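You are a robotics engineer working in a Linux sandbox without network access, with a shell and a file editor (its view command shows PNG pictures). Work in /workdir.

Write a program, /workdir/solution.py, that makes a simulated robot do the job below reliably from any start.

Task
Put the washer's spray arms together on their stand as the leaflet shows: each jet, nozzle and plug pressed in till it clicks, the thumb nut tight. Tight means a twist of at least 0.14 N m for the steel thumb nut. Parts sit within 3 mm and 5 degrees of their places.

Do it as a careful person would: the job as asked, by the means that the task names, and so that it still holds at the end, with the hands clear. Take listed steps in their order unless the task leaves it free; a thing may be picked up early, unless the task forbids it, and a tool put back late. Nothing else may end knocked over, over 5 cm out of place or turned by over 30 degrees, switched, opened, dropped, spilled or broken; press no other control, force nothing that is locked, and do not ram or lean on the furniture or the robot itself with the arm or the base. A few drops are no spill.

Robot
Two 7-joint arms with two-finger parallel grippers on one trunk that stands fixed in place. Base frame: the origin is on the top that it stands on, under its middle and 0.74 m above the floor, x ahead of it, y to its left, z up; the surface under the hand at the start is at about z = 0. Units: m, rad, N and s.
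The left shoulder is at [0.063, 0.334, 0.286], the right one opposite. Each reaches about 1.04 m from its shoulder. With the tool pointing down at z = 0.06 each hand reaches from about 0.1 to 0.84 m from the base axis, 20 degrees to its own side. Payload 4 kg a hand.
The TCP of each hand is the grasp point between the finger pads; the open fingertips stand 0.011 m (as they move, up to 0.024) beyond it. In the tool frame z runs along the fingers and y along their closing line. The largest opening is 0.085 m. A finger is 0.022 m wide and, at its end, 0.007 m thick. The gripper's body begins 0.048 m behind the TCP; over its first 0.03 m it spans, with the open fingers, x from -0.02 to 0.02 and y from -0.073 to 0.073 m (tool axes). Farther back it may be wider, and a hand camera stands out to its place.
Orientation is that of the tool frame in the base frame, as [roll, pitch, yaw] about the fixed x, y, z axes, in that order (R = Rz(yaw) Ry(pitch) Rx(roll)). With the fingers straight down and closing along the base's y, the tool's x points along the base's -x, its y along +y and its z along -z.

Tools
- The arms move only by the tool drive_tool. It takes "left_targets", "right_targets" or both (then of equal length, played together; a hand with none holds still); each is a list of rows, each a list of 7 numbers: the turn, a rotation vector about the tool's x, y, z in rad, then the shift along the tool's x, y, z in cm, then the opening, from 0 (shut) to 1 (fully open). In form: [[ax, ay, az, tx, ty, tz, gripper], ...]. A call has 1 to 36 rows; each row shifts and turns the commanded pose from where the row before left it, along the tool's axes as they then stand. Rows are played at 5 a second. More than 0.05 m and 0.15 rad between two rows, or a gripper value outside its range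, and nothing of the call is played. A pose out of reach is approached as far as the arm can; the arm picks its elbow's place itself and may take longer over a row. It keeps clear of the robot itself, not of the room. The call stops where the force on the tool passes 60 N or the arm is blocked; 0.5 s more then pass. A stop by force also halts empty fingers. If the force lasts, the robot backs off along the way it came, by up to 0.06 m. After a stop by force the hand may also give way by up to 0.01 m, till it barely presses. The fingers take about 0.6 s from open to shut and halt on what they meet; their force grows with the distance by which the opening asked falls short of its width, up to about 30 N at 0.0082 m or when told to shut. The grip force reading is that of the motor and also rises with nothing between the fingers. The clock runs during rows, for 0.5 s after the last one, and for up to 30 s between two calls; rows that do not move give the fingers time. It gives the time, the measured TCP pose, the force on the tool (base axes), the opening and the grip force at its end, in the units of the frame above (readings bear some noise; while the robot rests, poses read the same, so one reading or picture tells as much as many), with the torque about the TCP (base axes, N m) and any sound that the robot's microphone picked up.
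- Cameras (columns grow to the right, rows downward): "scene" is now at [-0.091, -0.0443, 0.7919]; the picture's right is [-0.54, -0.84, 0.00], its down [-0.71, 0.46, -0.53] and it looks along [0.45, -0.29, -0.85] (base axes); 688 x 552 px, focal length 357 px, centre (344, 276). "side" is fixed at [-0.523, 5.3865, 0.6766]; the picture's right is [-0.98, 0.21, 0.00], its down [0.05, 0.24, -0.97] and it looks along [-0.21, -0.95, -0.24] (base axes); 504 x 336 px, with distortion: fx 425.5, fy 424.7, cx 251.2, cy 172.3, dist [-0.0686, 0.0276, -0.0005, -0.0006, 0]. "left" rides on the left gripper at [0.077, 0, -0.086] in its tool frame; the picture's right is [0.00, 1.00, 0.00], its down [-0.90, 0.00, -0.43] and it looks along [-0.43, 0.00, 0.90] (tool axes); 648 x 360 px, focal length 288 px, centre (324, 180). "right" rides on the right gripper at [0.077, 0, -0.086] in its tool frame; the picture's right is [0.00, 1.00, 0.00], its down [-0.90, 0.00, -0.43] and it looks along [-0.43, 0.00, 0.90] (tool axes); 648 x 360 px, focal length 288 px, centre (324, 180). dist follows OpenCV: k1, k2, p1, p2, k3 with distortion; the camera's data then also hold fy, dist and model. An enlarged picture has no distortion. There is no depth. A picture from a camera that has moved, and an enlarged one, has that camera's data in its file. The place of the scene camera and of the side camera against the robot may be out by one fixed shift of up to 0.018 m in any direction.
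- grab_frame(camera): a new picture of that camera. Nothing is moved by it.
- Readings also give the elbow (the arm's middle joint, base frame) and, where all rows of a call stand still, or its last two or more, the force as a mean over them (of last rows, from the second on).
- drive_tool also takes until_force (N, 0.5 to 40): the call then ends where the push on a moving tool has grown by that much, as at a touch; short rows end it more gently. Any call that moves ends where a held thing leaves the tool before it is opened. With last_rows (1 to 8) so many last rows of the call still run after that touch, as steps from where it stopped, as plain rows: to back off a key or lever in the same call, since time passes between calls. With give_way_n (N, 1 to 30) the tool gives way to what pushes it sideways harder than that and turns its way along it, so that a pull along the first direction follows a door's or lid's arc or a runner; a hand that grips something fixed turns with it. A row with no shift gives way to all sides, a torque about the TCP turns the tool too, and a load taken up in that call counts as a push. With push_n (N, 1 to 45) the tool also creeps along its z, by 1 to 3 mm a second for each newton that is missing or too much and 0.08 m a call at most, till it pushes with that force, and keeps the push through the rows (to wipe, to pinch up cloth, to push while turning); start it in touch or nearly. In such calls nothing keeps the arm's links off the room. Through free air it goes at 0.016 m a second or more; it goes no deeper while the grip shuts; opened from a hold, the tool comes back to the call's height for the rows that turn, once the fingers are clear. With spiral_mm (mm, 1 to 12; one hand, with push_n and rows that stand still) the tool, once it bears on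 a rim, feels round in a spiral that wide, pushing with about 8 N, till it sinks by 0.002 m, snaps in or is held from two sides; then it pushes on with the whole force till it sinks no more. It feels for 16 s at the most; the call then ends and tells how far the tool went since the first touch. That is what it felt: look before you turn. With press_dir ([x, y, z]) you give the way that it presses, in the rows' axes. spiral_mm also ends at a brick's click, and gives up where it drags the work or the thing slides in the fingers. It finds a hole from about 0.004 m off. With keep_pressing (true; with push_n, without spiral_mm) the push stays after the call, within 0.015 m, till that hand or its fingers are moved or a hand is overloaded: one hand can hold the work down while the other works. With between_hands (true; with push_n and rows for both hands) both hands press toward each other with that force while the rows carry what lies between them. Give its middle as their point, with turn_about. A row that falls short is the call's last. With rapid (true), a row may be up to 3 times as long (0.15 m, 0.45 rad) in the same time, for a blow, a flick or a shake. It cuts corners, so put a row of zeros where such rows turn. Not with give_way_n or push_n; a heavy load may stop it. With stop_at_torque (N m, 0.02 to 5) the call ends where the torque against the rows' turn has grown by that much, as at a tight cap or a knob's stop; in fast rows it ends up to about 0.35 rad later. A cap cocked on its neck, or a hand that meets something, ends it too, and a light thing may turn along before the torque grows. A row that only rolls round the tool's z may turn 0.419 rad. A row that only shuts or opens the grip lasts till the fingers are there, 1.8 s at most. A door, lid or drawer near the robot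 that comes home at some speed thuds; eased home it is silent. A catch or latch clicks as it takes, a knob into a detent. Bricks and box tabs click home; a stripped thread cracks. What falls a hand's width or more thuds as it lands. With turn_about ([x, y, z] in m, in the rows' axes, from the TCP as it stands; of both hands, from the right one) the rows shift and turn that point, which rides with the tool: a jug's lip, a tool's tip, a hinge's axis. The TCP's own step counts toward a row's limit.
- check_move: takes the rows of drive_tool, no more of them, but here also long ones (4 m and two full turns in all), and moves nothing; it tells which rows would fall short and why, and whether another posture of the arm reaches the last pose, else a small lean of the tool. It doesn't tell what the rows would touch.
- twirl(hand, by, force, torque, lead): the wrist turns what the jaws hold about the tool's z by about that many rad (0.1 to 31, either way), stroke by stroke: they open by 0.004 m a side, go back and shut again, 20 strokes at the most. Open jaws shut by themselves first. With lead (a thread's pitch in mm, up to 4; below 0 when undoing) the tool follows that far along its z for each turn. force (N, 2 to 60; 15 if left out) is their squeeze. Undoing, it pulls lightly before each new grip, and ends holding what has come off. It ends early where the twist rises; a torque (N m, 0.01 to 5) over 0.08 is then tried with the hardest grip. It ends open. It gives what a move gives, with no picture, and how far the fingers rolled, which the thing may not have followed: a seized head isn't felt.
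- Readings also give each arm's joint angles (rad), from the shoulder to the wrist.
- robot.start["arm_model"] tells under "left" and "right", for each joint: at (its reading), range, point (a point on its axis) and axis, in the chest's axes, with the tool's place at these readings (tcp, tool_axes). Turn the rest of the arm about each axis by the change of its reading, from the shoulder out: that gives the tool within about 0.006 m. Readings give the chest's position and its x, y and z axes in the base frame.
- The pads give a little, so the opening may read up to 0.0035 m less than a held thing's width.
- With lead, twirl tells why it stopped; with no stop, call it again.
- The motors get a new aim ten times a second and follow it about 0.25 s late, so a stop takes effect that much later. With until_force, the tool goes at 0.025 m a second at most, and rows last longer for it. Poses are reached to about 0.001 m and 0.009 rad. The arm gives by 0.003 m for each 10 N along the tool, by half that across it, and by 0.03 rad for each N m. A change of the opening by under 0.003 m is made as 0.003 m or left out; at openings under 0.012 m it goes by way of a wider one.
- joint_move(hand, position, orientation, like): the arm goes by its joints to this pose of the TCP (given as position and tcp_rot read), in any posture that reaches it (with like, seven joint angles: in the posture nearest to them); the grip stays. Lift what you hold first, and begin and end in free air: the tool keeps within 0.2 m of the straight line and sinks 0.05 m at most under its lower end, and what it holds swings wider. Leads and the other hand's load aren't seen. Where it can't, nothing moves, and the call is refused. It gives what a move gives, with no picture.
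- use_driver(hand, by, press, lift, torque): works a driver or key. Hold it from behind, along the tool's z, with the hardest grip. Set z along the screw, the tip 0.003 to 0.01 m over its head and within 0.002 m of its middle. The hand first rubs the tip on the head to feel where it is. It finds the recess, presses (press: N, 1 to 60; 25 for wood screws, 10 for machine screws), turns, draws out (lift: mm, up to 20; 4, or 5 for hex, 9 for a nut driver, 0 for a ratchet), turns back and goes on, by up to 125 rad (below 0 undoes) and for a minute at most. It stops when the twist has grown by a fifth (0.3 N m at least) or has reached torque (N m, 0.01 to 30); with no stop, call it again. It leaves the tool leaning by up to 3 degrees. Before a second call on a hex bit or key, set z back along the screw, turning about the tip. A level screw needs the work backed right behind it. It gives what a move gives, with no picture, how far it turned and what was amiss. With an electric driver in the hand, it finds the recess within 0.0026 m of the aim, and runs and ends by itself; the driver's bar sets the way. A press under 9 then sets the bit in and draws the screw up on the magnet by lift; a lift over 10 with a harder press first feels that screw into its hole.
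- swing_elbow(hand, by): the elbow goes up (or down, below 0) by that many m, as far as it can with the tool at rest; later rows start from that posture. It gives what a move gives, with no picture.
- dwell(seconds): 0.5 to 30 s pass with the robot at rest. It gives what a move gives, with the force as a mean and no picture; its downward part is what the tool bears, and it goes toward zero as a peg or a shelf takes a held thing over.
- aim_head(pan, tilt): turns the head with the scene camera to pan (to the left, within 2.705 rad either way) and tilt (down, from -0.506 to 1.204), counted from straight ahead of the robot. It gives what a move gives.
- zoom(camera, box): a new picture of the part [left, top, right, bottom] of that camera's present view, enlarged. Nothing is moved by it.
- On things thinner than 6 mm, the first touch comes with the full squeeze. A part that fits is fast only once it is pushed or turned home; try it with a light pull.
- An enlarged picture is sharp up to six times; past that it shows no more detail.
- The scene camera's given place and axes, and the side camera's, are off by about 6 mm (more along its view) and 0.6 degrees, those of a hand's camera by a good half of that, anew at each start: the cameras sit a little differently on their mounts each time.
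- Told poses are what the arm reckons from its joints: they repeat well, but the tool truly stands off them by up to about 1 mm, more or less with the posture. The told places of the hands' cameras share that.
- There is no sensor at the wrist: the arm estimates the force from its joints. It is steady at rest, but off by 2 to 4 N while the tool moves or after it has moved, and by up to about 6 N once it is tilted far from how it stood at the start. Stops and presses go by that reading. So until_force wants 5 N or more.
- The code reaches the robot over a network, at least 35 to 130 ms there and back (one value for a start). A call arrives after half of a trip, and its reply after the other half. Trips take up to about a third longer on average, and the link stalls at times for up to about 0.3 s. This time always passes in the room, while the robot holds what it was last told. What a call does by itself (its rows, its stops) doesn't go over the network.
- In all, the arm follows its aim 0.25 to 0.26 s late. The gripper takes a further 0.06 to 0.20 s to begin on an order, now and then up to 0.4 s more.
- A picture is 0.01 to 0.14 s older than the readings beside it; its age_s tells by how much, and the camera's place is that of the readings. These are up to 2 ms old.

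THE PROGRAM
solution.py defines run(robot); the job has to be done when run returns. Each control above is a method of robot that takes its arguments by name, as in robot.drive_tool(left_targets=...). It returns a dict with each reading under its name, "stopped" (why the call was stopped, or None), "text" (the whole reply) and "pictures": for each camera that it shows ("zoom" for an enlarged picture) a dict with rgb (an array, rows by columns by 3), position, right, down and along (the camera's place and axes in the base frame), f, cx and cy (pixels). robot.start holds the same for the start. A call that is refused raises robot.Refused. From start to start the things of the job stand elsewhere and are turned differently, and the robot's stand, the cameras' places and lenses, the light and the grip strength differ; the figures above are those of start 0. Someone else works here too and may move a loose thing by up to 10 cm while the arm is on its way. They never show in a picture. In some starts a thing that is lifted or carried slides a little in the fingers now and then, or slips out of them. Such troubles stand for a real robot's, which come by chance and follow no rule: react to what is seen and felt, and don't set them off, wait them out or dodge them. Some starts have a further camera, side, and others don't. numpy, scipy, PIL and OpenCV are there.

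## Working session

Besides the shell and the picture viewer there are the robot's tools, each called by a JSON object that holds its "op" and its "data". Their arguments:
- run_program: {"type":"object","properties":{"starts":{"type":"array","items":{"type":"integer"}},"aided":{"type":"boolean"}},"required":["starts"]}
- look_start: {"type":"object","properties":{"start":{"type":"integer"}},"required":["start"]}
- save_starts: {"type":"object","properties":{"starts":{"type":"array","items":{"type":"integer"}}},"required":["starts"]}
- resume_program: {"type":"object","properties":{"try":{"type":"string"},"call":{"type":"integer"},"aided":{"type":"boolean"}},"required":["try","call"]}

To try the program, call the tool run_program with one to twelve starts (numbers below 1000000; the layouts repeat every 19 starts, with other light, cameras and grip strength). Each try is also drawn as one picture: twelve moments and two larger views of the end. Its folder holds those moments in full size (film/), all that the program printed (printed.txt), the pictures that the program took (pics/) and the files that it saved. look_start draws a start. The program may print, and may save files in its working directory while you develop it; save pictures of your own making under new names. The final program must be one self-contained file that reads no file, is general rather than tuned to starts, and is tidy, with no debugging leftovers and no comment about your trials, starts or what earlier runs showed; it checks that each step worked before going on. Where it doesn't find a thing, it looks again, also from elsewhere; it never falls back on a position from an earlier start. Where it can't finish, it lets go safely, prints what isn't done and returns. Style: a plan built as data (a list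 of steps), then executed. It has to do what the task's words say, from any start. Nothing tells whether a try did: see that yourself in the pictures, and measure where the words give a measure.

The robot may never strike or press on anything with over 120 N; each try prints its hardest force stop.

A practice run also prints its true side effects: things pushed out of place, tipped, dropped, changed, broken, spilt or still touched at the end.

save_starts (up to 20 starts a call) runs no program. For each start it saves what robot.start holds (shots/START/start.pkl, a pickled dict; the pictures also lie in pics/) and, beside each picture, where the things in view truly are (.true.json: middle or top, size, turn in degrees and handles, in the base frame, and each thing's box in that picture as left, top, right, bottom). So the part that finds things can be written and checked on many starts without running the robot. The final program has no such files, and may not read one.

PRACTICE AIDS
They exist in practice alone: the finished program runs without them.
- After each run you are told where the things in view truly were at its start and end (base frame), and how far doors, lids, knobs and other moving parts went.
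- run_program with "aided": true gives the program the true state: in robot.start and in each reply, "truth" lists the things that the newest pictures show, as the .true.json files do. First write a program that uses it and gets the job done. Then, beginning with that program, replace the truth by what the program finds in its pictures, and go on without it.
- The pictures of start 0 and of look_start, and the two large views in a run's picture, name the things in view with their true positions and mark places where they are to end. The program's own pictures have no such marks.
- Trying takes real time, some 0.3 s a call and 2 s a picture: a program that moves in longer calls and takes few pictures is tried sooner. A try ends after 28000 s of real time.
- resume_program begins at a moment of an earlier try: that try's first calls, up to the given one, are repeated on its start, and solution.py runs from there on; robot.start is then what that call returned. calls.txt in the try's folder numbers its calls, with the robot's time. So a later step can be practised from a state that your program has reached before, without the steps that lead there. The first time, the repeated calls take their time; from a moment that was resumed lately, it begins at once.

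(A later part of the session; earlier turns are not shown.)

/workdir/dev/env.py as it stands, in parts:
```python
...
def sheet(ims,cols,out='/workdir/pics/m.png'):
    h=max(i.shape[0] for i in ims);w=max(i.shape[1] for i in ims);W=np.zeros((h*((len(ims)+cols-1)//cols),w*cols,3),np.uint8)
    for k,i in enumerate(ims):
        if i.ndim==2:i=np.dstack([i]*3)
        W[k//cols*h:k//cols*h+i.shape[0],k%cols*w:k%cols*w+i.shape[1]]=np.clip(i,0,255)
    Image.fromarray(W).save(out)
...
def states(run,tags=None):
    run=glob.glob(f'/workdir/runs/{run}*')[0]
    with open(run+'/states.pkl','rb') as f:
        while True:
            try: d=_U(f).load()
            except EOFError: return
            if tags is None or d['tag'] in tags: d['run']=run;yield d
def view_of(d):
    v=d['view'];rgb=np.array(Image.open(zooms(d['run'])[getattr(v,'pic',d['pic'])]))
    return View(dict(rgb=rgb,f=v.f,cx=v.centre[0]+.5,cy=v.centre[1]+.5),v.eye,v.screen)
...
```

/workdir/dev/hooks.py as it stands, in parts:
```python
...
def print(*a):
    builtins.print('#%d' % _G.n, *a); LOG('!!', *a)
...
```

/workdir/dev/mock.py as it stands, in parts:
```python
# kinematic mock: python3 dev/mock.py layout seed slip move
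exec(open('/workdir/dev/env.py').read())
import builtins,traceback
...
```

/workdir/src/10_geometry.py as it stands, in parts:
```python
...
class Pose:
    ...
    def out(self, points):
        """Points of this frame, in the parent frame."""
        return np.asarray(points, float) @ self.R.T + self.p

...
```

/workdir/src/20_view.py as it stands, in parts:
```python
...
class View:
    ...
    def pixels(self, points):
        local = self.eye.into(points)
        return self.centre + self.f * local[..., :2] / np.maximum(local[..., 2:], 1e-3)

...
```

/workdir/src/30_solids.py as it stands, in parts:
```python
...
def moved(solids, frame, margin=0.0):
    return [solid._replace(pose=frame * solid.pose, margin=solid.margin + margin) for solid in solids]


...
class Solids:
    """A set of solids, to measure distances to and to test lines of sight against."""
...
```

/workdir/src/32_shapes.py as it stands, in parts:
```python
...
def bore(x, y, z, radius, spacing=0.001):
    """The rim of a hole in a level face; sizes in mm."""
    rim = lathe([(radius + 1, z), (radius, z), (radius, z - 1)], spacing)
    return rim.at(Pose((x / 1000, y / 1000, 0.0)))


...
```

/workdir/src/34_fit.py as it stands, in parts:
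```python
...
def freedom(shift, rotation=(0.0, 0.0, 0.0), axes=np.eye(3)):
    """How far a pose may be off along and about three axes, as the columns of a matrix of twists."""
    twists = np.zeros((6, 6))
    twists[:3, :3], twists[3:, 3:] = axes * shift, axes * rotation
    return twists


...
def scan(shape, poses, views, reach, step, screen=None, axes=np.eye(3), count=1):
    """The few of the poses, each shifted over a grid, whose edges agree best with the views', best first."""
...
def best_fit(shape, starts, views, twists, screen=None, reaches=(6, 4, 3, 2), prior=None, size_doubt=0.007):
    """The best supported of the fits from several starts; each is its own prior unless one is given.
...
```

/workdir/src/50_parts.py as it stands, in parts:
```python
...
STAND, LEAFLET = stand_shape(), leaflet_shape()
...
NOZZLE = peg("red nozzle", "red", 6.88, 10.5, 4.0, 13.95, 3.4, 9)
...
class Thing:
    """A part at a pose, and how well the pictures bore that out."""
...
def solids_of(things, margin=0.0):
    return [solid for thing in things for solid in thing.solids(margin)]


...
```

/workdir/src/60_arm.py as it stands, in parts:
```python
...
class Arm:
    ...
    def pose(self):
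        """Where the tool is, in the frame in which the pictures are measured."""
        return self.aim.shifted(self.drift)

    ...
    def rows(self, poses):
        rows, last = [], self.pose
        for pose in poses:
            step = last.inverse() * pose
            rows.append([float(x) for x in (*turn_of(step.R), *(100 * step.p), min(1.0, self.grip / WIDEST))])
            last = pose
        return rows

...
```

```bash
cd /workdir; cat src/50_parts.py; cat src/32_shapes.py
```

```text
# ---------------------------------------------------------------- the stand and the parts (sizes in mm)

PLATE_TOP, FLANGE_TOP, SPINDLE_TOP = 0.006, 0.024, 0.1175
SADDLE_HALF = 0.00565
PLATE_HALF = np.array([0.104, 0.134])
SADDLES = ((106.0, 24.8, 33.7, 43.6, 0.0), (82.8, 18.7, 79.4, 88.8, math.pi / 2))


def box(low, high):
    return block(Pose(), np.array(low) / 1000, np.array(high) / 1000)


def saddle(distance, half_width, seat, top, yaw):
    """A fork that holds a spray arm, across the y axis and then turned by `yaw`."""
    ear = [(half_width, top - 2), (half_width - 2, top), (half_width - 3.7, top), (half_width - 5.7, top - 2),
           (half_width - 5.7, seat)]
    shape = prism([(-half_width, 6), (half_width, 6), *ear, *[(-x, y) for x, y in ear[::-1]]], -5.65, 5.65, 0.003)
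    shape.solids = [box((-half_width, 6, -5.65), (half_width, seat, 5.65))] + [
        box((side * half_width, seat, -5.65), (side * (half_width - 5.7), top, 5.65)) for side in (1, -1)]
    return shape.at(flat_pose(0, 0, yaw) * Pose((0.0, distance / 1000, 0.0), turn((math.pi / 2, 0.0, 0.0))))


def stand_shape():
    shape = prism(rounded(208, 267.5, 1, 1), 0, 6, 0.005)
    shape.solids = [box((-104, -134, 0), (104, 134, 6))]
    shape += lathe([(24, 6), (24, 10), (20, 10), (20, 24), (7, 24), (7, 102), (4, 106), (4, 116.5), (3, 117.5),
                    (0, 117.5)], 0.002)
    for *sizes, yaw in SADDLES:
        shape += saddle(*sizes, yaw) + saddle(*sizes, yaw + math.pi)
    return shape


def leaflet_shape():
    """The leaflet's outline and frame lines, from the middle of its foot; it leans back toward x."""
    shape = Shape()
    for (y0, z0), (y1, z1) in (
            *[((-210, z), (210, z)) for z in (0, 297)], *[((y, 0), (y, 297)) for y in (-210, 210)],
            *[((-202, z), (202, z)) for z in (93, 181)], ((0, 8), (0, 265)),
            *[((y, 93), (y, 265)) for y in (-101, 101)]):
        shape += line((0, y0, z0), (0, y1, z1), 0.008)
    shape.solids = [box((0, -210, -6), (30, 210, 297))]
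    shape = shape.at(Pose((0.0, 0.0, 0.006), about_y(math.radians(30.3))))
    shape.solids += [box((60, -210, 0), (193, 210, 100)), box((110, -210, 100), (193, 210, 190))]
    return shape


def pad_shape(opening):
    """The edges of the finger pads that the hand's own camera sees."""
    inner, tip = 500 * opening + 3.6 * opening, 1000 * fingertip(opening)
    base, shape = tip - 37.5, Shape()
    for side in (1, -1):
        for (x0, y0, z0), (x1, y1, z1) in (
                ((11, 6.65, base + 1), (11, 6.65, tip - 8)), ((11, 1.55, base + 1), (11, 1.55, tip - 5)),
                ((11, 2, base), (11, 6, base)), ((9.4, 1, tip - 1), (9.4, 6, tip - 1)),
                ((-11, 0, base + 3), (-11, 0, tip - 7)), ((-6, 0, tip), (6, 0, tip)),
                ((10, 1.55, base), (-10, 1.55, base))):
            shape += line((x0, side * (inner + y0), z0), (x1, side * (inner + y1), z1), 0.0007)
    return shape


class Kind:
    """A sort of part. Its form is a washer or a bar, with the origin under its middle, or a peg, with the origin
    in its shoulder, the head up and the stem down."""

    def __init__(self, name, form, colour, shape, radius, height, **sizes):
        self.name, self.form, self.colour, self.shape = name, form, colour, shape
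        self.radius, self.height = radius / 1000, height / 1000
        self.stem = sizes.get("stem", 0.0) / 1000
        self.half_length = sizes.get("half_length", radius) / 1000
        self.barrel = sizes.get("barrel", height) / 1000
        self.holes = [side * x / 1000 for x in sizes.get("holes", ()) for side in (1, -1)]
        self.points = np.vstack([surface(solid, 0.008) for solid in shape.solids])


def washer(name, colour, radius, height, hole, outer_chamfer, inner_chamfer, hub=0.0):
    """A ring; a narrower hub under it does not show from above."""
    shape = lathe([(hole, hub), (radius - outer_chamfer, hub), (radius, hub + outer_chamfer),
                   (radius, height - outer_chamfer), (radius - outer_chamfer, height), (hole + inner_chamfer, height),
                   (hole, height - inner_chamfer), (hole, hub)], 0.0015)
    shape.solids = [drum(Pose(), radius / 1000, 0.0, (height - inner_chamfer) / 1000)]
    return Kind(name, "washer", colour, shape, radius, height)


def bar(name, colour, length, width, height, corner, holes, hole_radius, hub):
    shape = prism(rounded(length, width, corner), 0, height, 0.004) + hub
    shape.solids.append(box((1 - length / 2, -width / 2, 0), (length / 2 - 1, width / 2, height)))
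    for x in holes:
        shape += bore(x, 0, height, hole_radius) + bore(-x, 0, height, hole_radius)
    return Kind(name, "bar", colour, shape, width / 2, height, half_length=length / 2, holes=holes)


def peg(name, colour, radius, barrel, crown, height, stem_radius, stem):
    shape = lathe([(0, -stem), (stem_radius - 1.3, -stem), (stem_radius, 1.9 - stem), (stem_radius, 0), (radius, 0),
                   (radius, barrel), (crown, height), (0, height)], 0.0007)
    return Kind(name, "peg", colour, shape, radius, height, stem=stem, barrel=barrel)


STAND, LEAFLET = stand_shape(), leaflet_shape()
RING = washer("bearing ring", "green", 18, 10, 7.5, 0.7, 1.1)
SLEEVE = washer("spacer sleeve", "black", 12.9, 22, 7.5, 0.5, 1.0)
BUSH = washer("brass bush", "yellow", 13.95, 8, 7.5, 0.5, 1.0)
NUT = washer("thumb nut", "steel", 14.95, 16, 4.35, 0.75, 0.45, hub=5.3)
WASH_ARM = bar("wash arm", "steel", 340, 35.9, 18, 12, (154, 122, 90, 55), 4.65, lathe(
    [(16.3, 18), (16.3, 23.4), (15.7, 24), (8.7, 24), (7.7, 23), (7.7, 20)], 0.002))
RINSE_ARM = bar("rinse arm", "grey", 250, 24, 16, 8, (106, 58), 3.7, bore(0, 0, 16, 7.3))
PLUG = peg("black end plug", "black", 8.8, 12.5, 7.3, 14.05, 4.4, 10)
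ORANGE_JET = peg("orange jet", "orange", 8.42, 11.1, 5.4, 15.1, 4.4, 10)
BLUE_JET = peg("blue jet", "blue", 8.42, 11.1, 5.4, 15.1, 4.4, 10)
NOZZLE = peg("red nozzle", "red", 6.88, 10.5, 4.0, 13.95, 3.4, 9)
KINDS = (WASH_ARM, RINSE_ARM, RING, SLEEVE, BUSH, NUT, PLUG, ORANGE_JET, BLUE_JET, NOZZLE)


class Thing:
    """A part at a pose, and how well the pictures bore that out."""

    def __init__(self, kind, pose, merit=1.0):
        self.kind, self.pose, self.merit = kind, pose, merit

    @property
    def middle(self):
        return self.pose.out((0.0, 0.0, self.kind.height / 2))

    @property
    def axis(self):
        return self.pose.R[:, 2]

    @property
    def points(self):
        return self.pose.out(self.kind.points)

    @property
    def foot(self):
        return self.points[:, 2].min()

    @property
    def is_lying(self):
        return abs(self.axis[2]) < 0.9

    def solids(self, margin=0.0):
        return moved(self.kind.shape.solids, self.pose, margin)

    def sinks_into(self, solids):
        return Solids(solids).clearance(np.vstack([self.points, self.middle])) < -0.003

    def overlaps(self, other):
        return self.sinks_into(other.solids()) or other.sinks_into(self.solids())


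def solids_of(things, margin=0.0):
    return [solid for thing in things for solid in thing.solids(margin)]


def resting(kind, middle, axis, level):
    """The pose of a part that rests at a level with its middle over a point; its axis is level, up or down."""
    height = kind.radius if abs(axis[2]) < 0.7 else kind.height / 2
    return axis_pose(np.array([middle[0], middle[1], level + height]) - np.array(axis) * kind.height / 2, axis)
# ---------------------------------------------------------------- shapes, as the edges that a camera sees


class Shape:
    """Creases (point, tangent and the normals of the two faces that meet there), cones round upright axes
    (x, y, r0, z0, r1, z1) and solids that stand in for the body where it hides things."""

    def __init__(self, creases=(), cones=(), solids=(), spacing=0.001):
        self.creases = np.array(creases, float).reshape(-1, 4, 3)
        self.cones, self.solids, self.spacing = list(cones), list(solids), spacing

    def __add__(self, other):
        return Shape(np.vstack([self.creases, other.creases]), self.cones + other.cones,
                     self.solids + other.solids, min(self.spacing, other.spacing))

    def at(self, frame):
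        creases = self.creases @ frame.R.T
        creases[:, 0] += frame.p
        cones = [(*frame.out((x, y, 0.0))[:2], r0, z0 + frame.p[2], r1, z1 + frame.p[2])
                 for x, y, r0, z0, r1, z1 in self.cones]
        return Shape(creases, cones, moved(self.solids, frame), self.spacing)

    def edges(self, eye):
        """Points, tangents and weights of the edges that show from `eye`."""
        points, tangents, first, second = self.creases.transpose(1, 0, 2)
        sight = unit(eye - points)
        facing = np.sort([np.sum(sight * first, 1), np.sum(sight * second, 1)], axis=0)
        weights = np.where(facing[0] < 0, 1.0, 0.7 * np.minimum(1 - np.sum(first * second, 1), 1.0))
        found = [np.column_stack([points, tangents, weights])[facing[1] > 0.02]]
        for x, y, r0, z0, r1, z1 in self.cones:
            level, length = math.hypot(eye[0] - x, eye[1] - y), math.hypot(r1 - r0, z1 - z0)
            cosine = (r0 + (r1 - r0) * (eye[2] - z0) / (z1 - z0)) / max(level, 1e-9)
            if abs(cosine) < 0.95:
                steps = ticks(length, self.spacing)[:, None]
                for side in (1, -1):
                    outward = heading(math.atan2(eye[1] - y, eye[0] - x) + side * math.acos(cosine))
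                    a, b = (x, y, z0) + r0 * outward, (x, y, z1) + r1 * outward
                    found.append(np.hstack([a + steps * (b - a), np.tile([*unit(b - a), 1.0], (len(steps), 1))]))
        found = np.vstack(found)
        if self.solids:
            lifted = found[:, :3] + 0.0005 * unit(eye - found[:, :3])
            found = found[~Solids(self.solids).hide(eye, lifted, -0.0003)]
        return found[:, :3], found[:, 3:6], found[:, 6]


def ticks(length, spacing):
    """The middles of equal pieces of a length, as shares of it."""
    count = max(1, round(length / spacing))
    return (np.arange(count) + 0.5) / count


def lathe(profile, spacing=0.001, solid=True):
    """A turned shape; the profile's (r, z) in mm run outward along the bottom, up, and inward along the top."""
    profile = np.array(profile, float) / 1000
    runs = unit(np.diff(profile, axis=0))
    creases, cones, solids = [], [], []
    for (r, z), before, after in zip(profile[1:-1], runs[:-1], runs[1:]):
        if before[0] * after[1] - before[1] * after[0] > 0.2:
            for angle in 2 * math.pi * ticks(2 * math.pi * r, min(spacing, r / 2.5)):
                outward = heading(angle)
                creases.append([r * outward + z * UP, heading(angle + math.pi / 2),
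                                before[1] * outward - before[0] * UP, after[1] * outward - after[0] * UP])
    for (r0, z0), (r1, z1) in zip(profile, profile[1:]):
        if z1 > z0:
            cones.append((0.0, 0.0, r0, z0, r1, z1))
            solids.append(drum(Pose(), min(r0, r1), z0, z1))
    return Shape(creases, cones, solids if solid else (), spacing)


def bore(x, y, z, radius, spacing=0.001):
    """The rim of a hole in a level face; sizes in mm."""
    rim = lathe([(radius + 1, z), (radius, z), (radius, z - 1)], spacing)
    return rim.at(Pose((x / 1000, y / 1000, 0.0)))


def line(a, b, spacing=0.001, first=UP, second=-UP):
    """A straight crease between two points in mm; without normals it shows from every side."""
    a, b = np.array(a, float) / 1000, np.array(b, float) / 1000
    steps = ticks(np.linalg.norm(b - a), spacing)
    return Shape([[a + step * (b - a), unit(b - a), first, second] for step in steps], spacing=spacing)


def prism(corners, bottom, top, spacing=0.003, chamfer=0.0):
    """The edges of an upright prism over corners in mm that run anticlockwise."""
    corners = np.array([(x, y, 0.0) for x, y in corners])
    runs = np.roll(corners, -1, axis=0) - corners
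    outwards = unit(np.cross(runs, UP))
    shape = Shape(spacing=spacing)
    for corner, run, outward, before in zip(corners, runs, outwards, np.roll(outwards, 1, axis=0)):
        faces = [(0.0, bottom, -UP, outward), (0.0, top, outward, UP)]
        if chamfer:
            low, high = unit(outward - UP), unit(outward + UP)
            faces = [(0.0, bottom + chamfer, low, outward), (0.0, top - chamfer, outward, high), (chamfer, top, high, UP)]
        for inset, z, first, second in faces:
            start = corner - inset * outward + z * UP
            shape += line(start, start + run, spacing, first, second)
        if np.cross(before, outward)[2] > 0.6:
            shape += line(corner + bottom * UP, corner + top * UP, spacing, before, outward)
    return shape


def rounded(length, width, radius, pieces=5):
    """The corners of a rectangle with rounded corners, anticlockwise."""
    return [(sx * (length / 2 - radius) + radius * math.cos(a), sy * (width / 2 - radius) + radius * math.sin(a))
            for quarter, (sx, sy) in enumerate(((1, 1), (-1, 1), (-1, -1), (1, -1)))
            for a in (quarter + np.linspace(0, 1, pieces + 1)) * math.pi / 2]
```

```bash
cd /workdir; cat > /tmp/h.py <<'E'
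exec(open('dev/env.py').read())
def measure_hole(bench,view,seat,shown,peg):
    rim=bore(0,0,0,4.65 if seat.kind is not NOZZLE else 3.7,0.0004)
    pegs=[peg]+[t for t in bench.fitted+bench.loose if t.kind.form!='bar']
    screen=Solids(moved(STAND.solids,bench.stand)+[s._replace(half=s.half+0.0008) for s in solids_of(pegs)])
    starts=[shown]+scan(rim,[shown],[view],(.004,.004,0),.0004,screen,count=5)
    return best_fit(rim,starts,[view],freedom((.002,.002,0)),screen,(4,3,2),shown,0.02)
ims=[];rows=[]
MODE=sys.argv[1]
for run in ('038_start1','038_start2','038_start5','038_start6'):
    log=open('runs/%s/log.txt'%run).read().split('\n')
    H=[d for d in states(run,('hold','seat'))]
    for h,s in zip(H,H[1:]):
        if h['tag']!='hold' or s['tag']!='seat' or s['seat'].kind.form!='peg': continue
        i=[k for k,l in enumerate(log) if 'seat pic %d '%s['pic'] in l][0]
        mode='sound' if ' sound' in log[i+1] else 'stuck' if 'stuck' in log[i+1] else 'hover'
        if mode!=MODE: continue
        nxt=[l for l in log[i+2:i+14] if 'bear' in l or 'stuck' in l]+['x x x x x','x x x x x']
        v=view_of(s);shown=s['result'].pose
        own=h['view']; 
        peg=Thing(s['seat'].kind,h['tool']*h['result'].pose) if 'tool' in h else None
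        if peg is None: print(h.keys());sys.exit()
        r=measure_hole(s['bench'],v,s['seat'],shown,peg)
        d=(r.pose.p-shown.p)*1000
        if np.linalg.norm(d)>.6 or r.support<.6: print(run[-1],s['pic'],s['seat'].kind.name[:4],'c %.2f sup %.2f seen %.2f'%(s['result'].support,r.support,r.seen),np.round(d[:2],1),'sz %.1f'%r.state[-1],len(nxt[0].split())-4,nxt[0].split()[-1],nxt[1].split()[-1] if 'stuck' in nxt[1] else 'RIM')
        rows.append((np.linalg.norm(d),v,shown,r.pose,s['seat'],'%s %d %.2f %.2f'%(run[-1],s['pic'],r.support,r.seen)))
print(len(rows))
rows.sort(key=lambda r:-r[0])
for _,v,a,b,seat,t in rows[:12]:
    rim=bore(0,0,0,4.65 if seat.kind is not NOZZLE else 3.7,0.0004);im=np.clip(v.rgb*1.4,0,255).astype(np.uint8)
    for p,c in ((a,(255,255,0)),(b,(0,255,0))):
        for u,w in v.pixels(p.out(rim.creases[:,0])): im[int(np.clip(round(w),0,359)),int(np.clip(round(u),0,647))]=c
    u,w=v.pixels(b.p);x0=int(np.clip(u-110,0,428));y0=int(np.clip(w-70,0,220));ims.append(cv2.putText(cv2.resize(im[y0:y0+140,x0:x0+220],None,fx=1.5,fy=1.5),t,(3,15),0,.5,(255,0,255)))
sheet(ims,4)
E
python /tmp/h.py sound; grep -n "hold" dev/hooks.py
```

```text
dict_keys(['tag', 'n', 'pic', 'truth', 'view', 'arm', 'result', 'run'])
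50:def _hold(r, t, arm, view, *x):
52:    LOG('  hold pic', _G.pic, fit_txt(r), 'moved', (r.pose.p - arm.held.pose.p) * 1000, np.degrees(turn_of(r.pose.R @ arm.held.pose.R.T)), true_of(k, centre(k, arm.pose * r.pose)))
53:    dump('hold', view=bare(view), arm=arm, result=r)
60:wrap_(globals(), 'measure_hold', _hold); wrap_(globals(), 'measure_seat', _seat); wrap_(globals(), 'measure_seated', _seated)
```

```bash
cd /workdir; cat dev/hooks.py; sed -i "s/h\['tool'\]\*h\['result'\].pose) if 'tool' in h else None/v.eye*h['arm'].mount.inverse()*h['result'].pose)/" /tmp/h.py; python /tmp/h.py sound
```

```text
# development hooks: log and state dumps
import pickle, time, io, builtins, traceback, os
np.set_printoptions(precision=1, suppress=True, linewidth=200)
STOP_AT = RESUME = ONLY = None
class _G: n = 0; log = None; robot = None; arms = []; truth = None; fitter = None; clock = 0; t0 = 0; cpu = 0; pic = -1
def LOG(*a):
    builtins.print('#%d %.0fs' % (_G.n, _G.clock), *a, file=_G.log); _G.log.flush()
def print(*a):
    builtins.print('#%d' % _G.n, *a); LOG('!!', *a)
class _Proxy:
    def __init__(s, r): s.r = r; s.start = r.start; s.Refused = r.Refused
    def __getattr__(s, name):
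        def f(**k):
            try: r = getattr(s.r, name)(**k)
            except s.Refused as e: LOG('REFUSED', name, e); raise
            _G.n += 1; _G.clock = r.get('clock', _G.clock)
            if r.get('truth') is not None and r.get('pictures'): _G.truth = r['truth']
            if name == 'zoom': _G.pic += 1
            ex = [l for l in r['text'].split('\n') if not any(l.startswith(p) for p in ('clock', 'left_', 'right_', 'chest', 'head', 'right joints', 'left joints'))]
            if name == 'check_move':
                if 'fall short' in r['text']: LOG('check', r['text'][:200])
            elif name != 'zoom' and (ex or name not in ('drive_tool', 'joint_move')): LOG('>>', name, {a: b for a, b in k.items() if 'targets' not in a}, ex)
            return r
        return f
class _P(pickle.Pickler):
    def persistent_id(s, o):
        if isinstance(o, Kind): return ('kind', o.name)
        if isinstance(o, type) and globals().get(o.__name__) is o and o.__name__ != 'Rotation': return ('cls', o.__name__)
        if isinstance(o, _Proxy) or isinstance(o, np.ndarray) and o.ndim == 3 and o.size > 100000: return ('none', 0)
def dump(tag, **state):
    with open('states.pkl', 'ab') as f: _P(f).dump(dict(tag=tag, n=_G.n, pic=_G.pic, truth=_G.truth, **state))
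def bare(view):
    v = copy.copy(view); v.fields = {}; v.rgb = v.smooth = v.log = None; return v
def true_of(kind, p):
    T = [t for t in _G.truth or [] if t['name'].split()[-1] == kind.name.split()[-1] and (kind.form != 'bar' or kind.name in t['name'])]
    if not T: return ''
    t = min(T, key=lambda t: np.linalg.norm(t['centre'] - p)); return 'true %s tilt %s yaw %s' % ((np.array(t['centre']) - p) * 1000, t['tilt'], t['yaw'])
def centre(kind, pose): return pose.out((0, 0, (kind.height + .006 * (kind is WASH_ARM) - kind.stem) / 2))
def wrap_(owner, name, after=None, before=None):
    old = owner[name] if isinstance(owner, dict) else getattr(owner, name)
    def new(*a, **k):
        if before: before(*a, **k)
        t = time.process_time(); r = old(*a, **k)
        if after: after(r, time.process_time() - t, *a, **k)
        return r
    if isinstance(owner, dict): owner[name] = new
    else: setattr(owner, name, new)
def pose_txt(p): y, l = yaw_and_lean(p); return '%s yaw %.0f lean %.0f' % (p.p * 1000, math.degrees(y), math.degrees(l))
def fit_txt(r): return 'sup %.2f seen %.2f size %.1f' % (r.support, r.seen, r.state[-1] * .7)
def _hold(r, t, arm, view, *x):
    d = arm.held.pose.inverse() * r.pose; k = arm.held.kind
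    LOG('  hold pic', _G.pic, fit_txt(r), 'moved', (r.pose.p - arm.held.pose.p) * 1000, np.degrees(turn_of(r.pose.R @ arm.held.pose.R.T)), true_of(k, centre(k, arm.pose * r.pose)))
    dump('hold', view=bare(view), arm=arm, result=r)
def _seat(r, t, bench, view, seat):
    LOG('  seat pic', _G.pic, fit_txt(r), 'shift', (r.pose.p - seat.pose.p) * 1000, 'yaw %.2f' % math.degrees(wrap(r.pose.yaw - seat.pose.yaw)))
    dump('seat', view=bare(view), bench=bench, seat=seat, result=r)
def _seated(r, t, bench, view, seat, most):
    LOG('  seated pic', _G.pic, fit_txt(r[0]), 'height %.1f' % (1000 * r[2]), 'tilt %.1f' % math.degrees(math.acos(min(1, r[0].pose.R[2, 2]))), true_of(seat.kind, centre(seat.kind, seat.pose)))
    dump('seated', view=bare(view), bench=bench, seat=seat, most=most, result=r)
wrap_(globals(), 'measure_hold', _hold); wrap_(globals(), 'measure_seat', _seat); wrap_(globals(), 'measure_seated', _seated)
wrap_(globals(), 'camera_mount', lambda r, t, p: LOG('mount', (r[0].p - CAMERA_MOUNT.p) * 1000, 'sup %.2f' % r[1]))
wrap_(Arm, 'look', lambda r, t, *a: setattr(r, 'pic', _G.pic))
def _take_in(s, kinds, focus=None): dump('survey', view=bare(s.view), bench=s.bench, focus=focus, kinds=kinds)
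def _took(r, t, s, kinds, focus=None):
    extra = ''
    if focus:
        c = [x for x in s.bench.of_kind(focus.kind) if np.linalg.norm(x.middle - focus.middle) < .03]
        extra = ['m%.2f %s %s' % (x.merit, (x.middle - focus.middle) * 1000, true_of(x.kind, centre(x.kind, x.pose))) for x in c]
    LOG('  survey pic', _G.pic, '%.1fs' % t, 'loose', len(s.bench.loose), 'boards', len(s.bench.boards), extra)
wrap_(Survey, 'take_in', _took, _take_in)
wrap_(Arm, 'travel', lambda r, t, a, goal, *x, **k: (t > 1.5 or not r or _G.far) and LOG(' travel', a.side, r, pose_txt(goal), '%.1fs' % t), lambda a, goal, *x, **k: setattr(_G, 'far', not a.pose.is_near(goal, .02, .2)))
wrap_(Arm, 'feel', lambda r, t, a, goal, *x: LOG(' feel short %.1f' % (1000 * r), 'F', a.force, 'w %.1f' % (1000 * a.width)))
_bd = Arm.bear_down
def _bear(a, point, course, steering):
    trace, p0 = [], a.measured().out(point)
    try:
        for sunk, load in _bd(a, point, course, steering):
            d = (a.measured().out(point) - p0) * 1000
            trace.append('%.1f:%.0f' % (1000 * sunk, load) + ('(%.1f,%.1f)' % tuple(d[:2]) if np.hypot(*d[:2]) > 1 else '')); yield sunk, load
    finally: LOG(' bear', a.side, ' '.join(trace[1:]))
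Arm.bear_down = _bear
def _sl(a, goal, step=0):
    import sys
    f = sys._getframe(2)
    if f.f_code.co_name == 'press' and 'felt' in f.f_locals: LOG(' felt %.1f' % (1000 * f.f_locals['felt']))
wrap_(Arm, 'slide', None, _sl)
wrap_(Fitter, 'grip', lambda r, t, f, m: LOG(' gripped', m.thing.kind.name, "%.2f" % yaw_and_lean(m.pose)[1], 'cost %.2f' % m.cost, 'w %.1f' % (1000 * m.arm.width)))
wrap_(Fitter, 'lay_down', lambda r, t, f, a, b: LOG(' laid down', f.bench.stand.into(f.bench.loose[-1].middle) * 1000))
wrap_(Planner, 'berths', lambda r, t, *a: LOG(' berths', len(r), '%.1fs' % t))
for _n in ('insert', 'thread'): wrap_(Fitter, _n, lambda r, t, *a: LOG(' lowered height', r and round(1000 * r, 1)))
wrap_(Fitter, 'sound', lambda r, t, f, a, s: LOG(' sound', r and a.pose.R[:, 1] @ (r.p - a.pose.p) * 1000, r and (r.p - a.pose.p) * 1000))
wrap_(Fitter, 'is_stuck', lambda r, t, f, a, s: LOG(' stuck', r))
wrap_(Fitter, 'twirl', lambda r, t, f, a, *x: LOG(' twirl', a.measured().p * 1000, a.joints, a.reading('elbow'), r['stopped']))
wrap_(Fitter, 'sweep', lambda r, t, f, m: LOG(' swept', m.thing.kind.name, m.way, pose_txt(m.pose)))
def _search(s, kind, count=1, near=None):
    LOG(' search', kind.name, count, near)
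    if time.time() - _G.t0 > LIMIT: raise SystemExit
    if near is None:
        _G.full += 1
        if _G.full > FULL_SEARCHES: raise SystemExit
_G.full = 0; FULL_SEARCHES = 1
wrap_(Scout, 'search', None, _search)
def _step(job, step):
    f = _G.fitter = job.fitter; LOG('STEP', step.what, step.arguments[0][1:4] if step.action is Job.fit else '', 'real %.0f cpu %.0f' % (time.time() - _G.t0, time.process_time()))
    if STOP_AT == -1 and step.action is Job.make_room: dump('step', fitter=f, seat=None); raise SystemExit
    if step.action is Job.fit:
        dump('step', fitter=f, seat=job.seats[step.arguments[0]])
        if STOP_AT is not None and len(f.bench.fitted) >= STOP_AT: raise SystemExit
    if time.time() - _G.t0 > LIMIT: raise SystemExit
LIMIT = 12000
wrap_(globals(), 'carry_out', None, _step)
def _leaflet(r, t, view):
    if r is not None and not hasattr(_G, 'leaf'):
        _G.leaf = 1; px = view.pixels((r.stand * r.leaflet).out(LEAFLET.creases[:, 0]))
        p = _G.robot.zoom(camera='scene', box=[float(x) for x in (*np.maximum(px.min(0) - 5, 0), *(px.max(0) + 5))])
        cv2.imwrite('leaflet.png', np.ascontiguousarray(p['pictures']['zoom']['rgb'][..., ::-1]))
wrap_(globals(), 'find_bench', _leaflet)
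def _surveyed(r, t, s, wanted):
    b = s.bench; LOG('stand', b.stand.p * 1000, 'yaw %.2f' % math.degrees(b.stand.yaw), 'leaflet', b.leaflet.p * 1000)
    LOG('found', [(k.name.split()[-1], ['%.2f' % x.merit for x in b.of_kind(k)]) for k in KINDS]); dump('surveyed', scout=s)
    print('counts', [len(b.of_kind(k)) for k in KINDS], len(b.boards))
wrap_(Scout, 'survey', _surveyed)
class _U(pickle.Unpickler):
    def persistent_load(s, k): return None if k[0] == 'none' else globals()[k[1]] if k[0] == 'cls' else next(x for x in KINDS if x.name == k[1])
def _resume(robot):
    import glob
    with open(glob.glob('/workdir/runs/%s*' % RESUME[0])[0] + '/states.pkl', 'rb') as f:
        while True:
            d = _U(f).load()
            if d['tag'] in ('step', 'surveyed') and d['n'] == RESUME[1]: break
    _G.pic = len(robot.start['pictures']) - 1 if 'zoom' in robot.start['pictures'] else -1
    _G.n = d['n']; old = d.get('fitter'); scout = old.scout if old else d['scout']
    for a in scout.arms: a.robot = robot
    job = Job.__new__(Job); job.robot, job.arms = robot, scout.arms
    job.scout = Scout(scout.bench, scout.arms); f = job.fitter = Fitter(scout.bench, scout.arms, job.scout)
    job.seats = {p: Thing(p.kind, f.bench.stand * flat_pose(p.x / 1000, p.y / 1000, p.yaw, p.z / 1000)) for p in LEAFLET_ORDER}
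    job.scout.calibrate()
    for i, step in enumerate(s for s in PLAN if s.action is Job.fit):
        if (ONLY is None or i in ONLY) and not any(np.linalg.norm(job.seats[step.arguments[0]].pose.p - t.pose.p) < .001 for t in f.bench.fitted):
            if not carry_out(job, step): break
    carry_out(job, LAST_STEP)
_run = run
def run(robot):
    _G.log = open('log.txt', 'w'); _G.t0 = time.time()
    _G.robot = _Proxy(robot)
    try: _resume(_G.robot) if RESUME else _run(_G.robot)
    except SystemExit: pass
    except Exception: LOG(traceback.format_exc()); raise
    finally: LOG('END real %.0f cpu %.0f' % (time.time() - _G.t0, time.process_time()))
1 63 blue c 0.65 sup 0.62 seen 0.41 [ 4.  -0.5] sz 0.2 4 1.6:6 RIM
1 64 blue c 0.68 sup 0.98 seen 0.20 [1.4 2. ] sz -0.1 4 1.2:5 RIM
1 65 blue c 0.68 sup 0.93 seen 0.16 [1.7 2.1] sz -0.1 3 1.3:6 RIM
1 66 blue c 0.71 sup 0.92 seen 0.18 [0.7 1.9] sz -0.2 1 x RIM
1 108 red  c 0.70 sup 0.81 seen 0.72 [-1.3  0.2] sz 0.0 9 6.2:12 True
2 91 red  c 0.52 sup 0.44 seen 0.52 [ 3.3 -0.6] sz -0.1 10 7.2:14 False
5 106 red  c 0.35 sup 0.61 seen 0.46 [4.2 0.5] sz -0.9 8 5.1:13(1.5,-0.3) False
6 82 blac c 0.63 sup 0.86 seen 0.68 [-0.1 -1.8] sz -1.2 11 9.3:14(-0.3,-1.5) True
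6 116 red  c 0.41 sup 0.84 seen 0.73 [2.5 2.5] sz 1.1 2 1.3:4 RIM
55
```

View /workdir/pics/m.png

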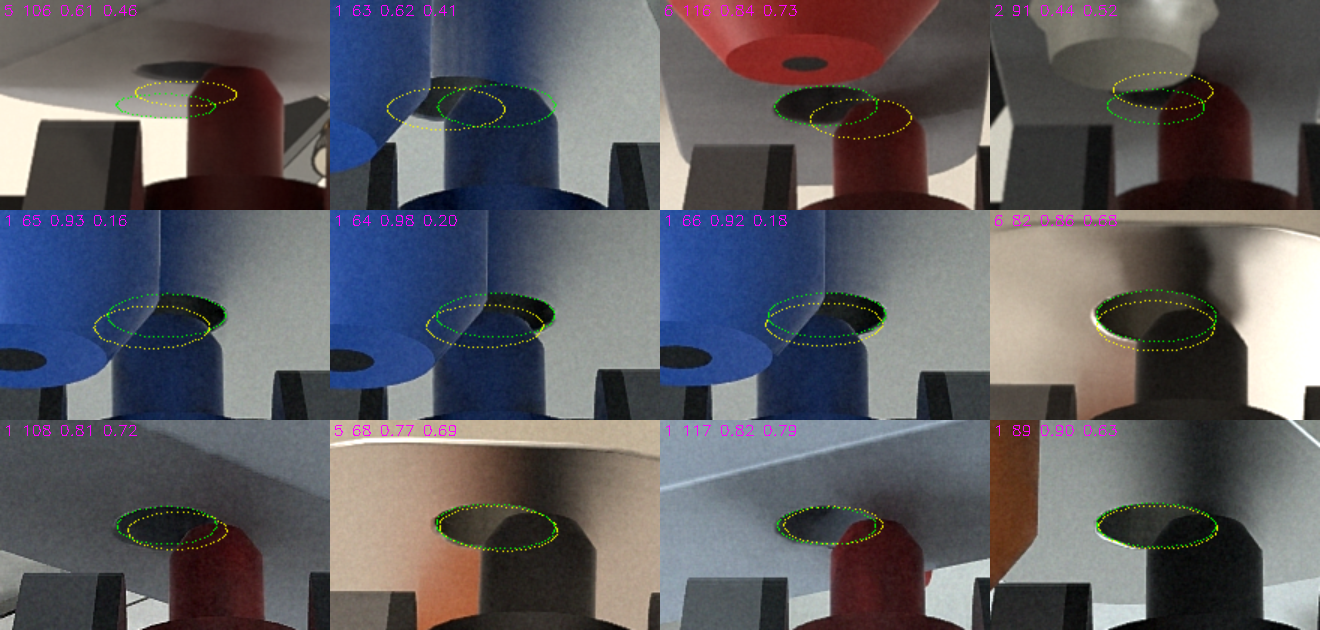

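```bash
cd /workdir; python /tmp/h.py hover; cat /tmp/mock/all0.txt
```

```text
1 62 blue c 0.64 sup 0.98 seen 0.61 [0.4 0.9] sz -0.3 4 1.6:6 RIM
2 57 oran c 0.72 sup 0.85 seen 1.00 [-0.3  0.7] sz 0.6 11 8.3:12 True
6 74 blac c 0.59 sup 0.87 seen 1.00 [0.3 1.5] sz 1.0 3 1.6:6 RIM
76
2 0 OK calls 416 clock 837 cpu 86 slips 0 moves 3 {}
1 0 OK calls 548 clock 1064 cpu 184 slips 0 moves 2 {'the black end plug could not be lined up': 2}
3 0 OK calls 450 clock 877 cpu 116 slips 0 moves 2 {}
5 0 FAIL fit the wash arm calls 224 clock 522 cpu 95 slips 1 moves 1 {'full search wash arm': 1, 'there is no way to take the wash arm': 2}
```

View /workdir/pics/m.png

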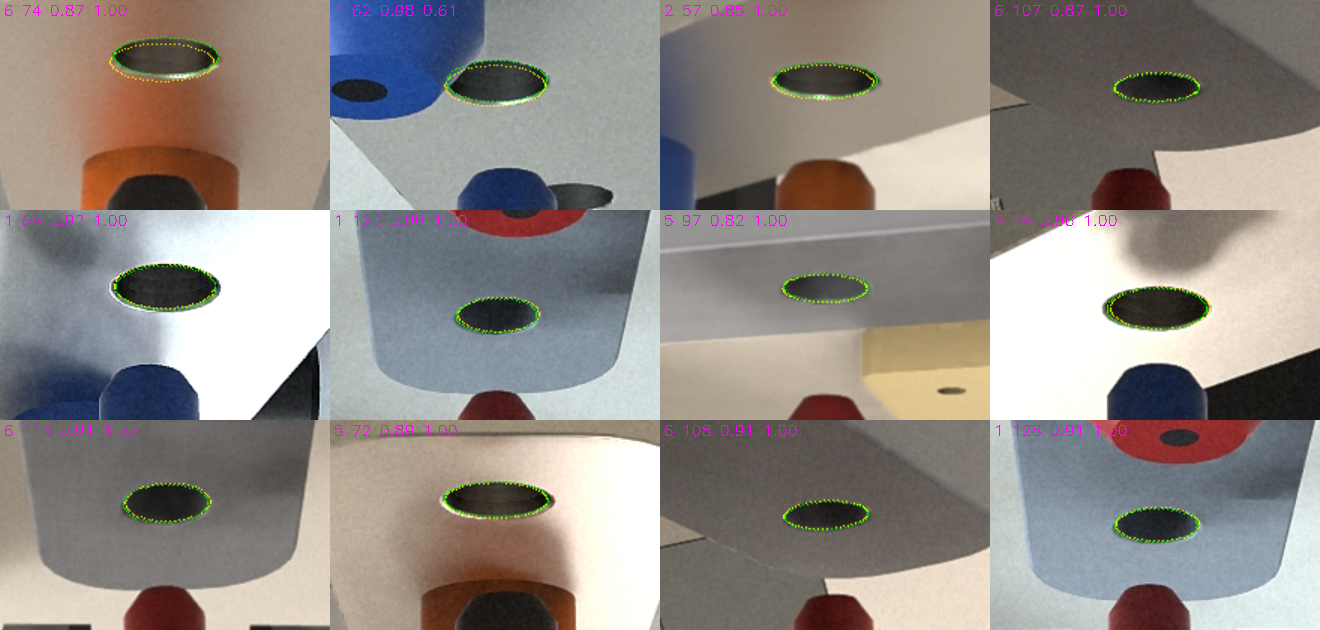

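```bash
cd /workdir; cat dev/mock.py; cat dev/mocks.sh; cat dev/ed.py
```

```text
# kinematic mock: python3 dev/mock.py layout seed slip move
exec(open('/workdir/dev/env.py').read())
import builtins,traceback
RUNS={0:'036_start0',**{s:'038_start%d'%s for s in range(1,7)},**{s:'039_start%d'%s for s in range(7,19)}}
layout,seed,P_SLIP,P_MOVE=int(sys.argv[1]),int(sys.argv[2]),float(sys.argv[3]),float(sys.argv[4])
rng=np.random.default_rng(1000*layout+seed)
out=open('/tmp/mock/%d_%d.log'%(layout,seed),'w')
class W: n=0;clock=0;truth=[];bad=[];moved=0;slips=0
def LOG(*a): builtins.print('#%d'%W.n,*a,file=out);out.flush()
def print(*a): LOG('!!',*a);W.bad.append(' '.join(map(str,a)))
def ptxt(p): y,l=yaw_and_lean(p);return '%s yaw %.0f lean %.0f'%(np.round(p.p*1000),math.degrees(y),math.degrees(l))
scout=next(states(RUNS[layout] if layout else '021_start0',('surveyed',)))['scout'];bench,arms=scout.bench,scout.arms
A={a.side:a for a in arms}
def settle(kind,p,lying=None,axis=None,spread=0.):
    for k in range(1000):
        q=np.array(p)+(spread+.0005*k)*rng.uniform(-1,1,3)*LEVEL;q[2]=.07
        if kind.form=='peg' or kind is SLEEVE and lying: t=Thing(kind,resting(kind,q,-UP if axis is None and kind.form=='peg' and rng.random()<.08 else heading(rng.uniform(0,7)) if axis is None else axis,0))
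        else: t=Thing(kind,flat_pose(*q[:2],rng.uniform(0,7) if axis is None else math.atan2(axis[1],axis[0])))
        up=Thing(kind,t.pose.raised(.02));t=Thing(kind,t.pose.raised(bench.level_under(up) if kind.form!='bar' else 0))
        with_=bench.loose;bench.loose=W.truth;S=Solids([s._replace(margin=0.) for s in bench.solids()+[a.foot for a in arms]]);bench.loose=with_
        if S.clearance(t.points+.0008*UP)>0 and bench.holds(t.points).all(): return t
    raise SystemExit('no place')
class Robot:
    class Refused(Exception): pass
    def reply(s,a,pose,joints=None,stopped=None):
        W.n+=1;joints=a.chain.posture(pose) if joints is None else joints
        r={'text':'','stopped':stopped,a.side+'_position':pose.p,a.side+'_tcp_rot':Rotation.from_matrix(pose.R).as_euler('xyz'),a.side+'_force':np.zeros(3)}
        if joints is not None: r[a.side+'_joint angles']=joints
        return r
    def slip(s,a,pose):
        if a.load and rng.random()<P_SLIP*(a.measured().apart(pose)[0]>.04):
            p=a.measured().p+rng.random()*(pose.p-a.measured().p);t=settle(a.held.kind,p,rng.random()<.5,(a.pose*a.held.pose).R[:,0] if a.held.kind.form=='bar' else None,.03)
            W.truth.append(t);a.load=None;W.slips+=1;LOG('slip',t.kind.name,bench.stand.into(t.middle));return Pose(p,a.measured().R)
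    def drive_tool(s,**k):
        side='left' if 'left_targets' in k else 'right';a=A[side];pose=a.measured()
        for row in k[side+'_targets']: pose=pose*Pose(np.array(row[3:6])/100,turn(row[:3]))
        W.clock+=.2*len(k[side+'_targets'])+.6
        if row[6]==0 and a.pending: a.load,a.pending=a.pending,None
        r=s.reply(a,pose);r[side+'_gripper_width']=max(row[6]*WIDEST,a.load or 0)
        if a.load and a.held is None and row[6]*WIDEST>a.load: a.load=None
        return r
    def joint_move(s,hand,position,orientation,like):
        a=A[hand];pose=Pose(position,Rotation.from_euler('xyz',orientation).as_matrix());W.clock+=np.abs(np.array(like)-a.joints).max()/.35+1
        slipped=s.slip(a,pose)
        if slipped: return s.reply(a,a.measured(),a.joints,'the held thing left the tool')
        return s.reply(a,pose,np.array(like))
    def check_move(s,**k): return {'text':''}
robot=Robot()
for a in arms: a.robot=robot;a.is_calibrated=True;a.load=a.pending=None;a.drift=np.zeros(3);a.aim=a.measured()
W.truth=[Thing(t.kind,t.pose) for t in bench.loose]
class MV: pass
def look(a,box): v=MV();v.arm,v.pose,v.box,v.screen=a,a.pose,box,a.screen();v.eye=a.pose*a.mount;W.n+=1;return v
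Arm.look=look
def sees(v,t,others):
    px=v.arm.frame_pixels(v.pose,t.points);ok=(px>v.box[:2]).all(1)&(px<v.box[2:]).all(1)&(v.eye.into(t.points)[:,2]>0)
    if ok.mean()<.5: return 0
    S=Solids(v.screen.members+bench.furniture()+moved(STAND.solids[1:],bench.stand)+solids_of(bench.fitted)+solids_of(o for o in others if o is not t))
    return (ok&~S.hide(v.eye.p,t.points+.001*UP)).mean()
def take_in(s,views,focus=None):
    for v in views:
        bench.loose=[t for t in bench.loose if t is not focus and sees(v,t,bench.loose)<(.6 if t.kind.form=='bar' else .85)]
        for t in W.truth:
            if sees(v,t,W.truth)>(.4 if t.kind.form=='bar' else .65):
                n=Thing(t.kind,t.pose.shifted(rng.normal(0,.0003,3)*LEVEL),rng.uniform(.7,.9));n.true=t;bench.note(n)
Scout.take_in=take_in
def nearest(thing): return min((t for t in W.truth if t.kind is thing.kind),key=lambda t:np.linalg.norm(t.middle-thing.middle),default=None)
def patch(owner,name):
    old=getattr(owner,name)
    def deco(f): setattr(owner,name,lambda *a,**k:f(old,*a,**k))
    return deco
@patch(Fitter,'approach')
def _(old,f,move,opening=None):
    if move.thing and not move.arm.held and not move.arm.pose.is_near(move.hover,.05,1) and rng.random()<P_MOVE:
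        t=nearest(move.thing)
        if t and not getattr(t,'was_moved',0):
            W.truth.remove(t);n=settle(t.kind,t.middle+rng.uniform(.04,.1)*heading(rng.uniform(0,7)),t.is_lying,t.pose.R[:,0] if t.kind.form=='bar' else None);n.was_moved=1
            W.truth.append(n);W.moved+=1;LOG('moved',t.kind.name,bench.stand.into(n.middle))
    return old(f,move,opening)
@patch(Arm,'travel')
def _(old,a,goal,*x):
    t=time.process_time();p=a.pose;r=old(a,goal,*x);t=time.process_time()-t
    if not r or t>3: LOG(' travel',a.side,r,ptxt(p),'->',ptxt(goal),a.held and a.held.kind.name,'%.1fs'%t)
    if not r: save('travel',arm=a,goal=goal,x=x)
    return r
@patch(Fitter,'grip')
def _(old,f,move):
    t=nearest(move.thing);a=move.arm
    if t and np.linalg.norm(t.middle-move.thing.middle)<.004: a.pending=move.grasp.width
    old(f,move);W.truth.remove(t);a.fresh=True
    LOG(' gripped',t.kind.name,a.side,'cost %.2f'%move.cost,ptxt(move.pose));return a
@patch(Fitter,'lay_down')
def _(old,f,a,b):
    old(f,a,b);t=bench.loose[-1];W.truth.append(Thing(t.kind,t.pose.shifted(rng.normal(0,.001,3)*LEVEL)));LOG(' laid',bench.stand.into(t.middle))
@patch(Fitter,'sweep')
def _(old,f,move):
    t=nearest(move.thing);old(f,move);W.truth.remove(t);W.truth.append(settle(t.kind,t.middle+move.way-.004*unit(move.way),t.is_lying,t.axis));LOG(' swept',move.way)
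def sight(f,a,seat,screen=()):
    if a.fresh:
        a.fresh=False;k=seat.kind;s=.04 if k.form=='peg' else .008 if k.form=='washer' else .003;c=Pose(a.held.middle)
        a.held=Thing(k,(c*Pose(rng.normal(0,.0005,3)*(1,.3,1),turn(rng.normal(0,s,3)))*c.inverse())*a.held.pose)
    return None,seat.pose.shifted(rng.normal(0,.0003,3))
Fitter.sight=sight
Fitter.insert=lambda f,a,move,seat:(a.slide(move.pose),.004)[1]
Fitter.gauge=lambda f,a,seat:(seat.pose,seat.pose,0.)
def press(f,seat):
    def choose(): P=f.planner();return P.best(P.presses(f.placed))
    f.reach(choose,'press');return True
Fitter.press=press
Fitter.tighten=lambda f,seat:bool(f.reach(lambda:f.planner().best(f.planner().turnings(seat)),'turn'))
@patch(Scout,'search')
def _(old,s,kind,count=1,near=None):
    n=W.n;old(s,kind,count,near);LOG(' search',kind.name,count,near,'->',len(bench.of_kind(kind)),W.n-n)
    if near is None: W.bad.append('full search '+kind.name)
class _P(pickle.Pickler):
    def persistent_id(s,o):
        if isinstance(o,Kind): return ('kind',o.name)
        if isinstance(o,(Robot,MV)): return ('none',0)
        if isinstance(o,type) and globals().get(o.__name__) is o and o.__name__!='Rotation': return ('cls',o.__name__)
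dumpf=open('/tmp/mock/%d_%d.pkl'%(layout,seed),'wb')
def save(tag,**k): _P(dumpf).dump(dict(tag=tag,n=W.n,fitter=job.fitter,seat=job.seat,truth=W.truth,**k));dumpf.flush()
job=Job.__new__(Job);job.robot,job.arms,job.scout,job.seat=robot,arms,scout,None;job.fitter=Fitter(bench,arms,scout)
job.seats={p:Thing(p.kind,bench.stand*flat_pose(p.x/1000,p.y/1000,p.yaw,p.z/1000)) for p in LEAFLET_ORDER}
result='OK'
try:
    for step in PLAN[2:]+[LAST_STEP]:
        LOG('STEP',step.what,step.arguments[0][1:4] if step.action is Job.fit else '','cpu %.0f'%time.process_time());n0=-1;ok=False
        for k in range(step.attempts):
            n0=W.n
            try: step.action(job,*step.arguments);ok=True;break
            except Setback as e:
                print(step.what+':',e);save('setback',what=str(e))
                if W.n==n0: break
        if not ok and step.is_needed: result='FAIL '+step.what;break
except Exception: result='CRASH';LOG(traceback.format_exc())
from collections import Counter
bad=Counter(b.split(': ',1)[-1] for b in W.bad if 'left the tool' not in b and 'slipped' not in b)
builtins.print(layout,seed,result,'calls',W.n,'clock %.0f cpu %.0f'%(W.clock,time.process_time()),'slips',W.slips,'moves',W.moved,dict(bad))
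#!/bin/bash
# mocks.sh seed slip move layouts...
export OMP_NUM_THREADS=1 OPENBLAS_NUM_THREADS=1; s=$1; a=$2; b=$3; shift 3; cd /workdir
printf '%s\n' "$@" | xargs -P2 -I{} sh -c "python3 dev/mock.py {} $s $a $b 2>&1 | tail -3"
import os
def _p(p): return p if os.path.exists(p) else '/workdir/src/%s.py'%p
def sub(p,a,b):
    p=_p(p);s=open(p).read();assert a in s,(p,a);open(p,'w').write(s.replace(a,b))
def between(p,a,b,new):
    p=_p(p);s=open(p).read();i=s.index(a);j=s.index(b,i) if b else len(s);open(p,'w').write(s[:i]+new+s[j:])
```

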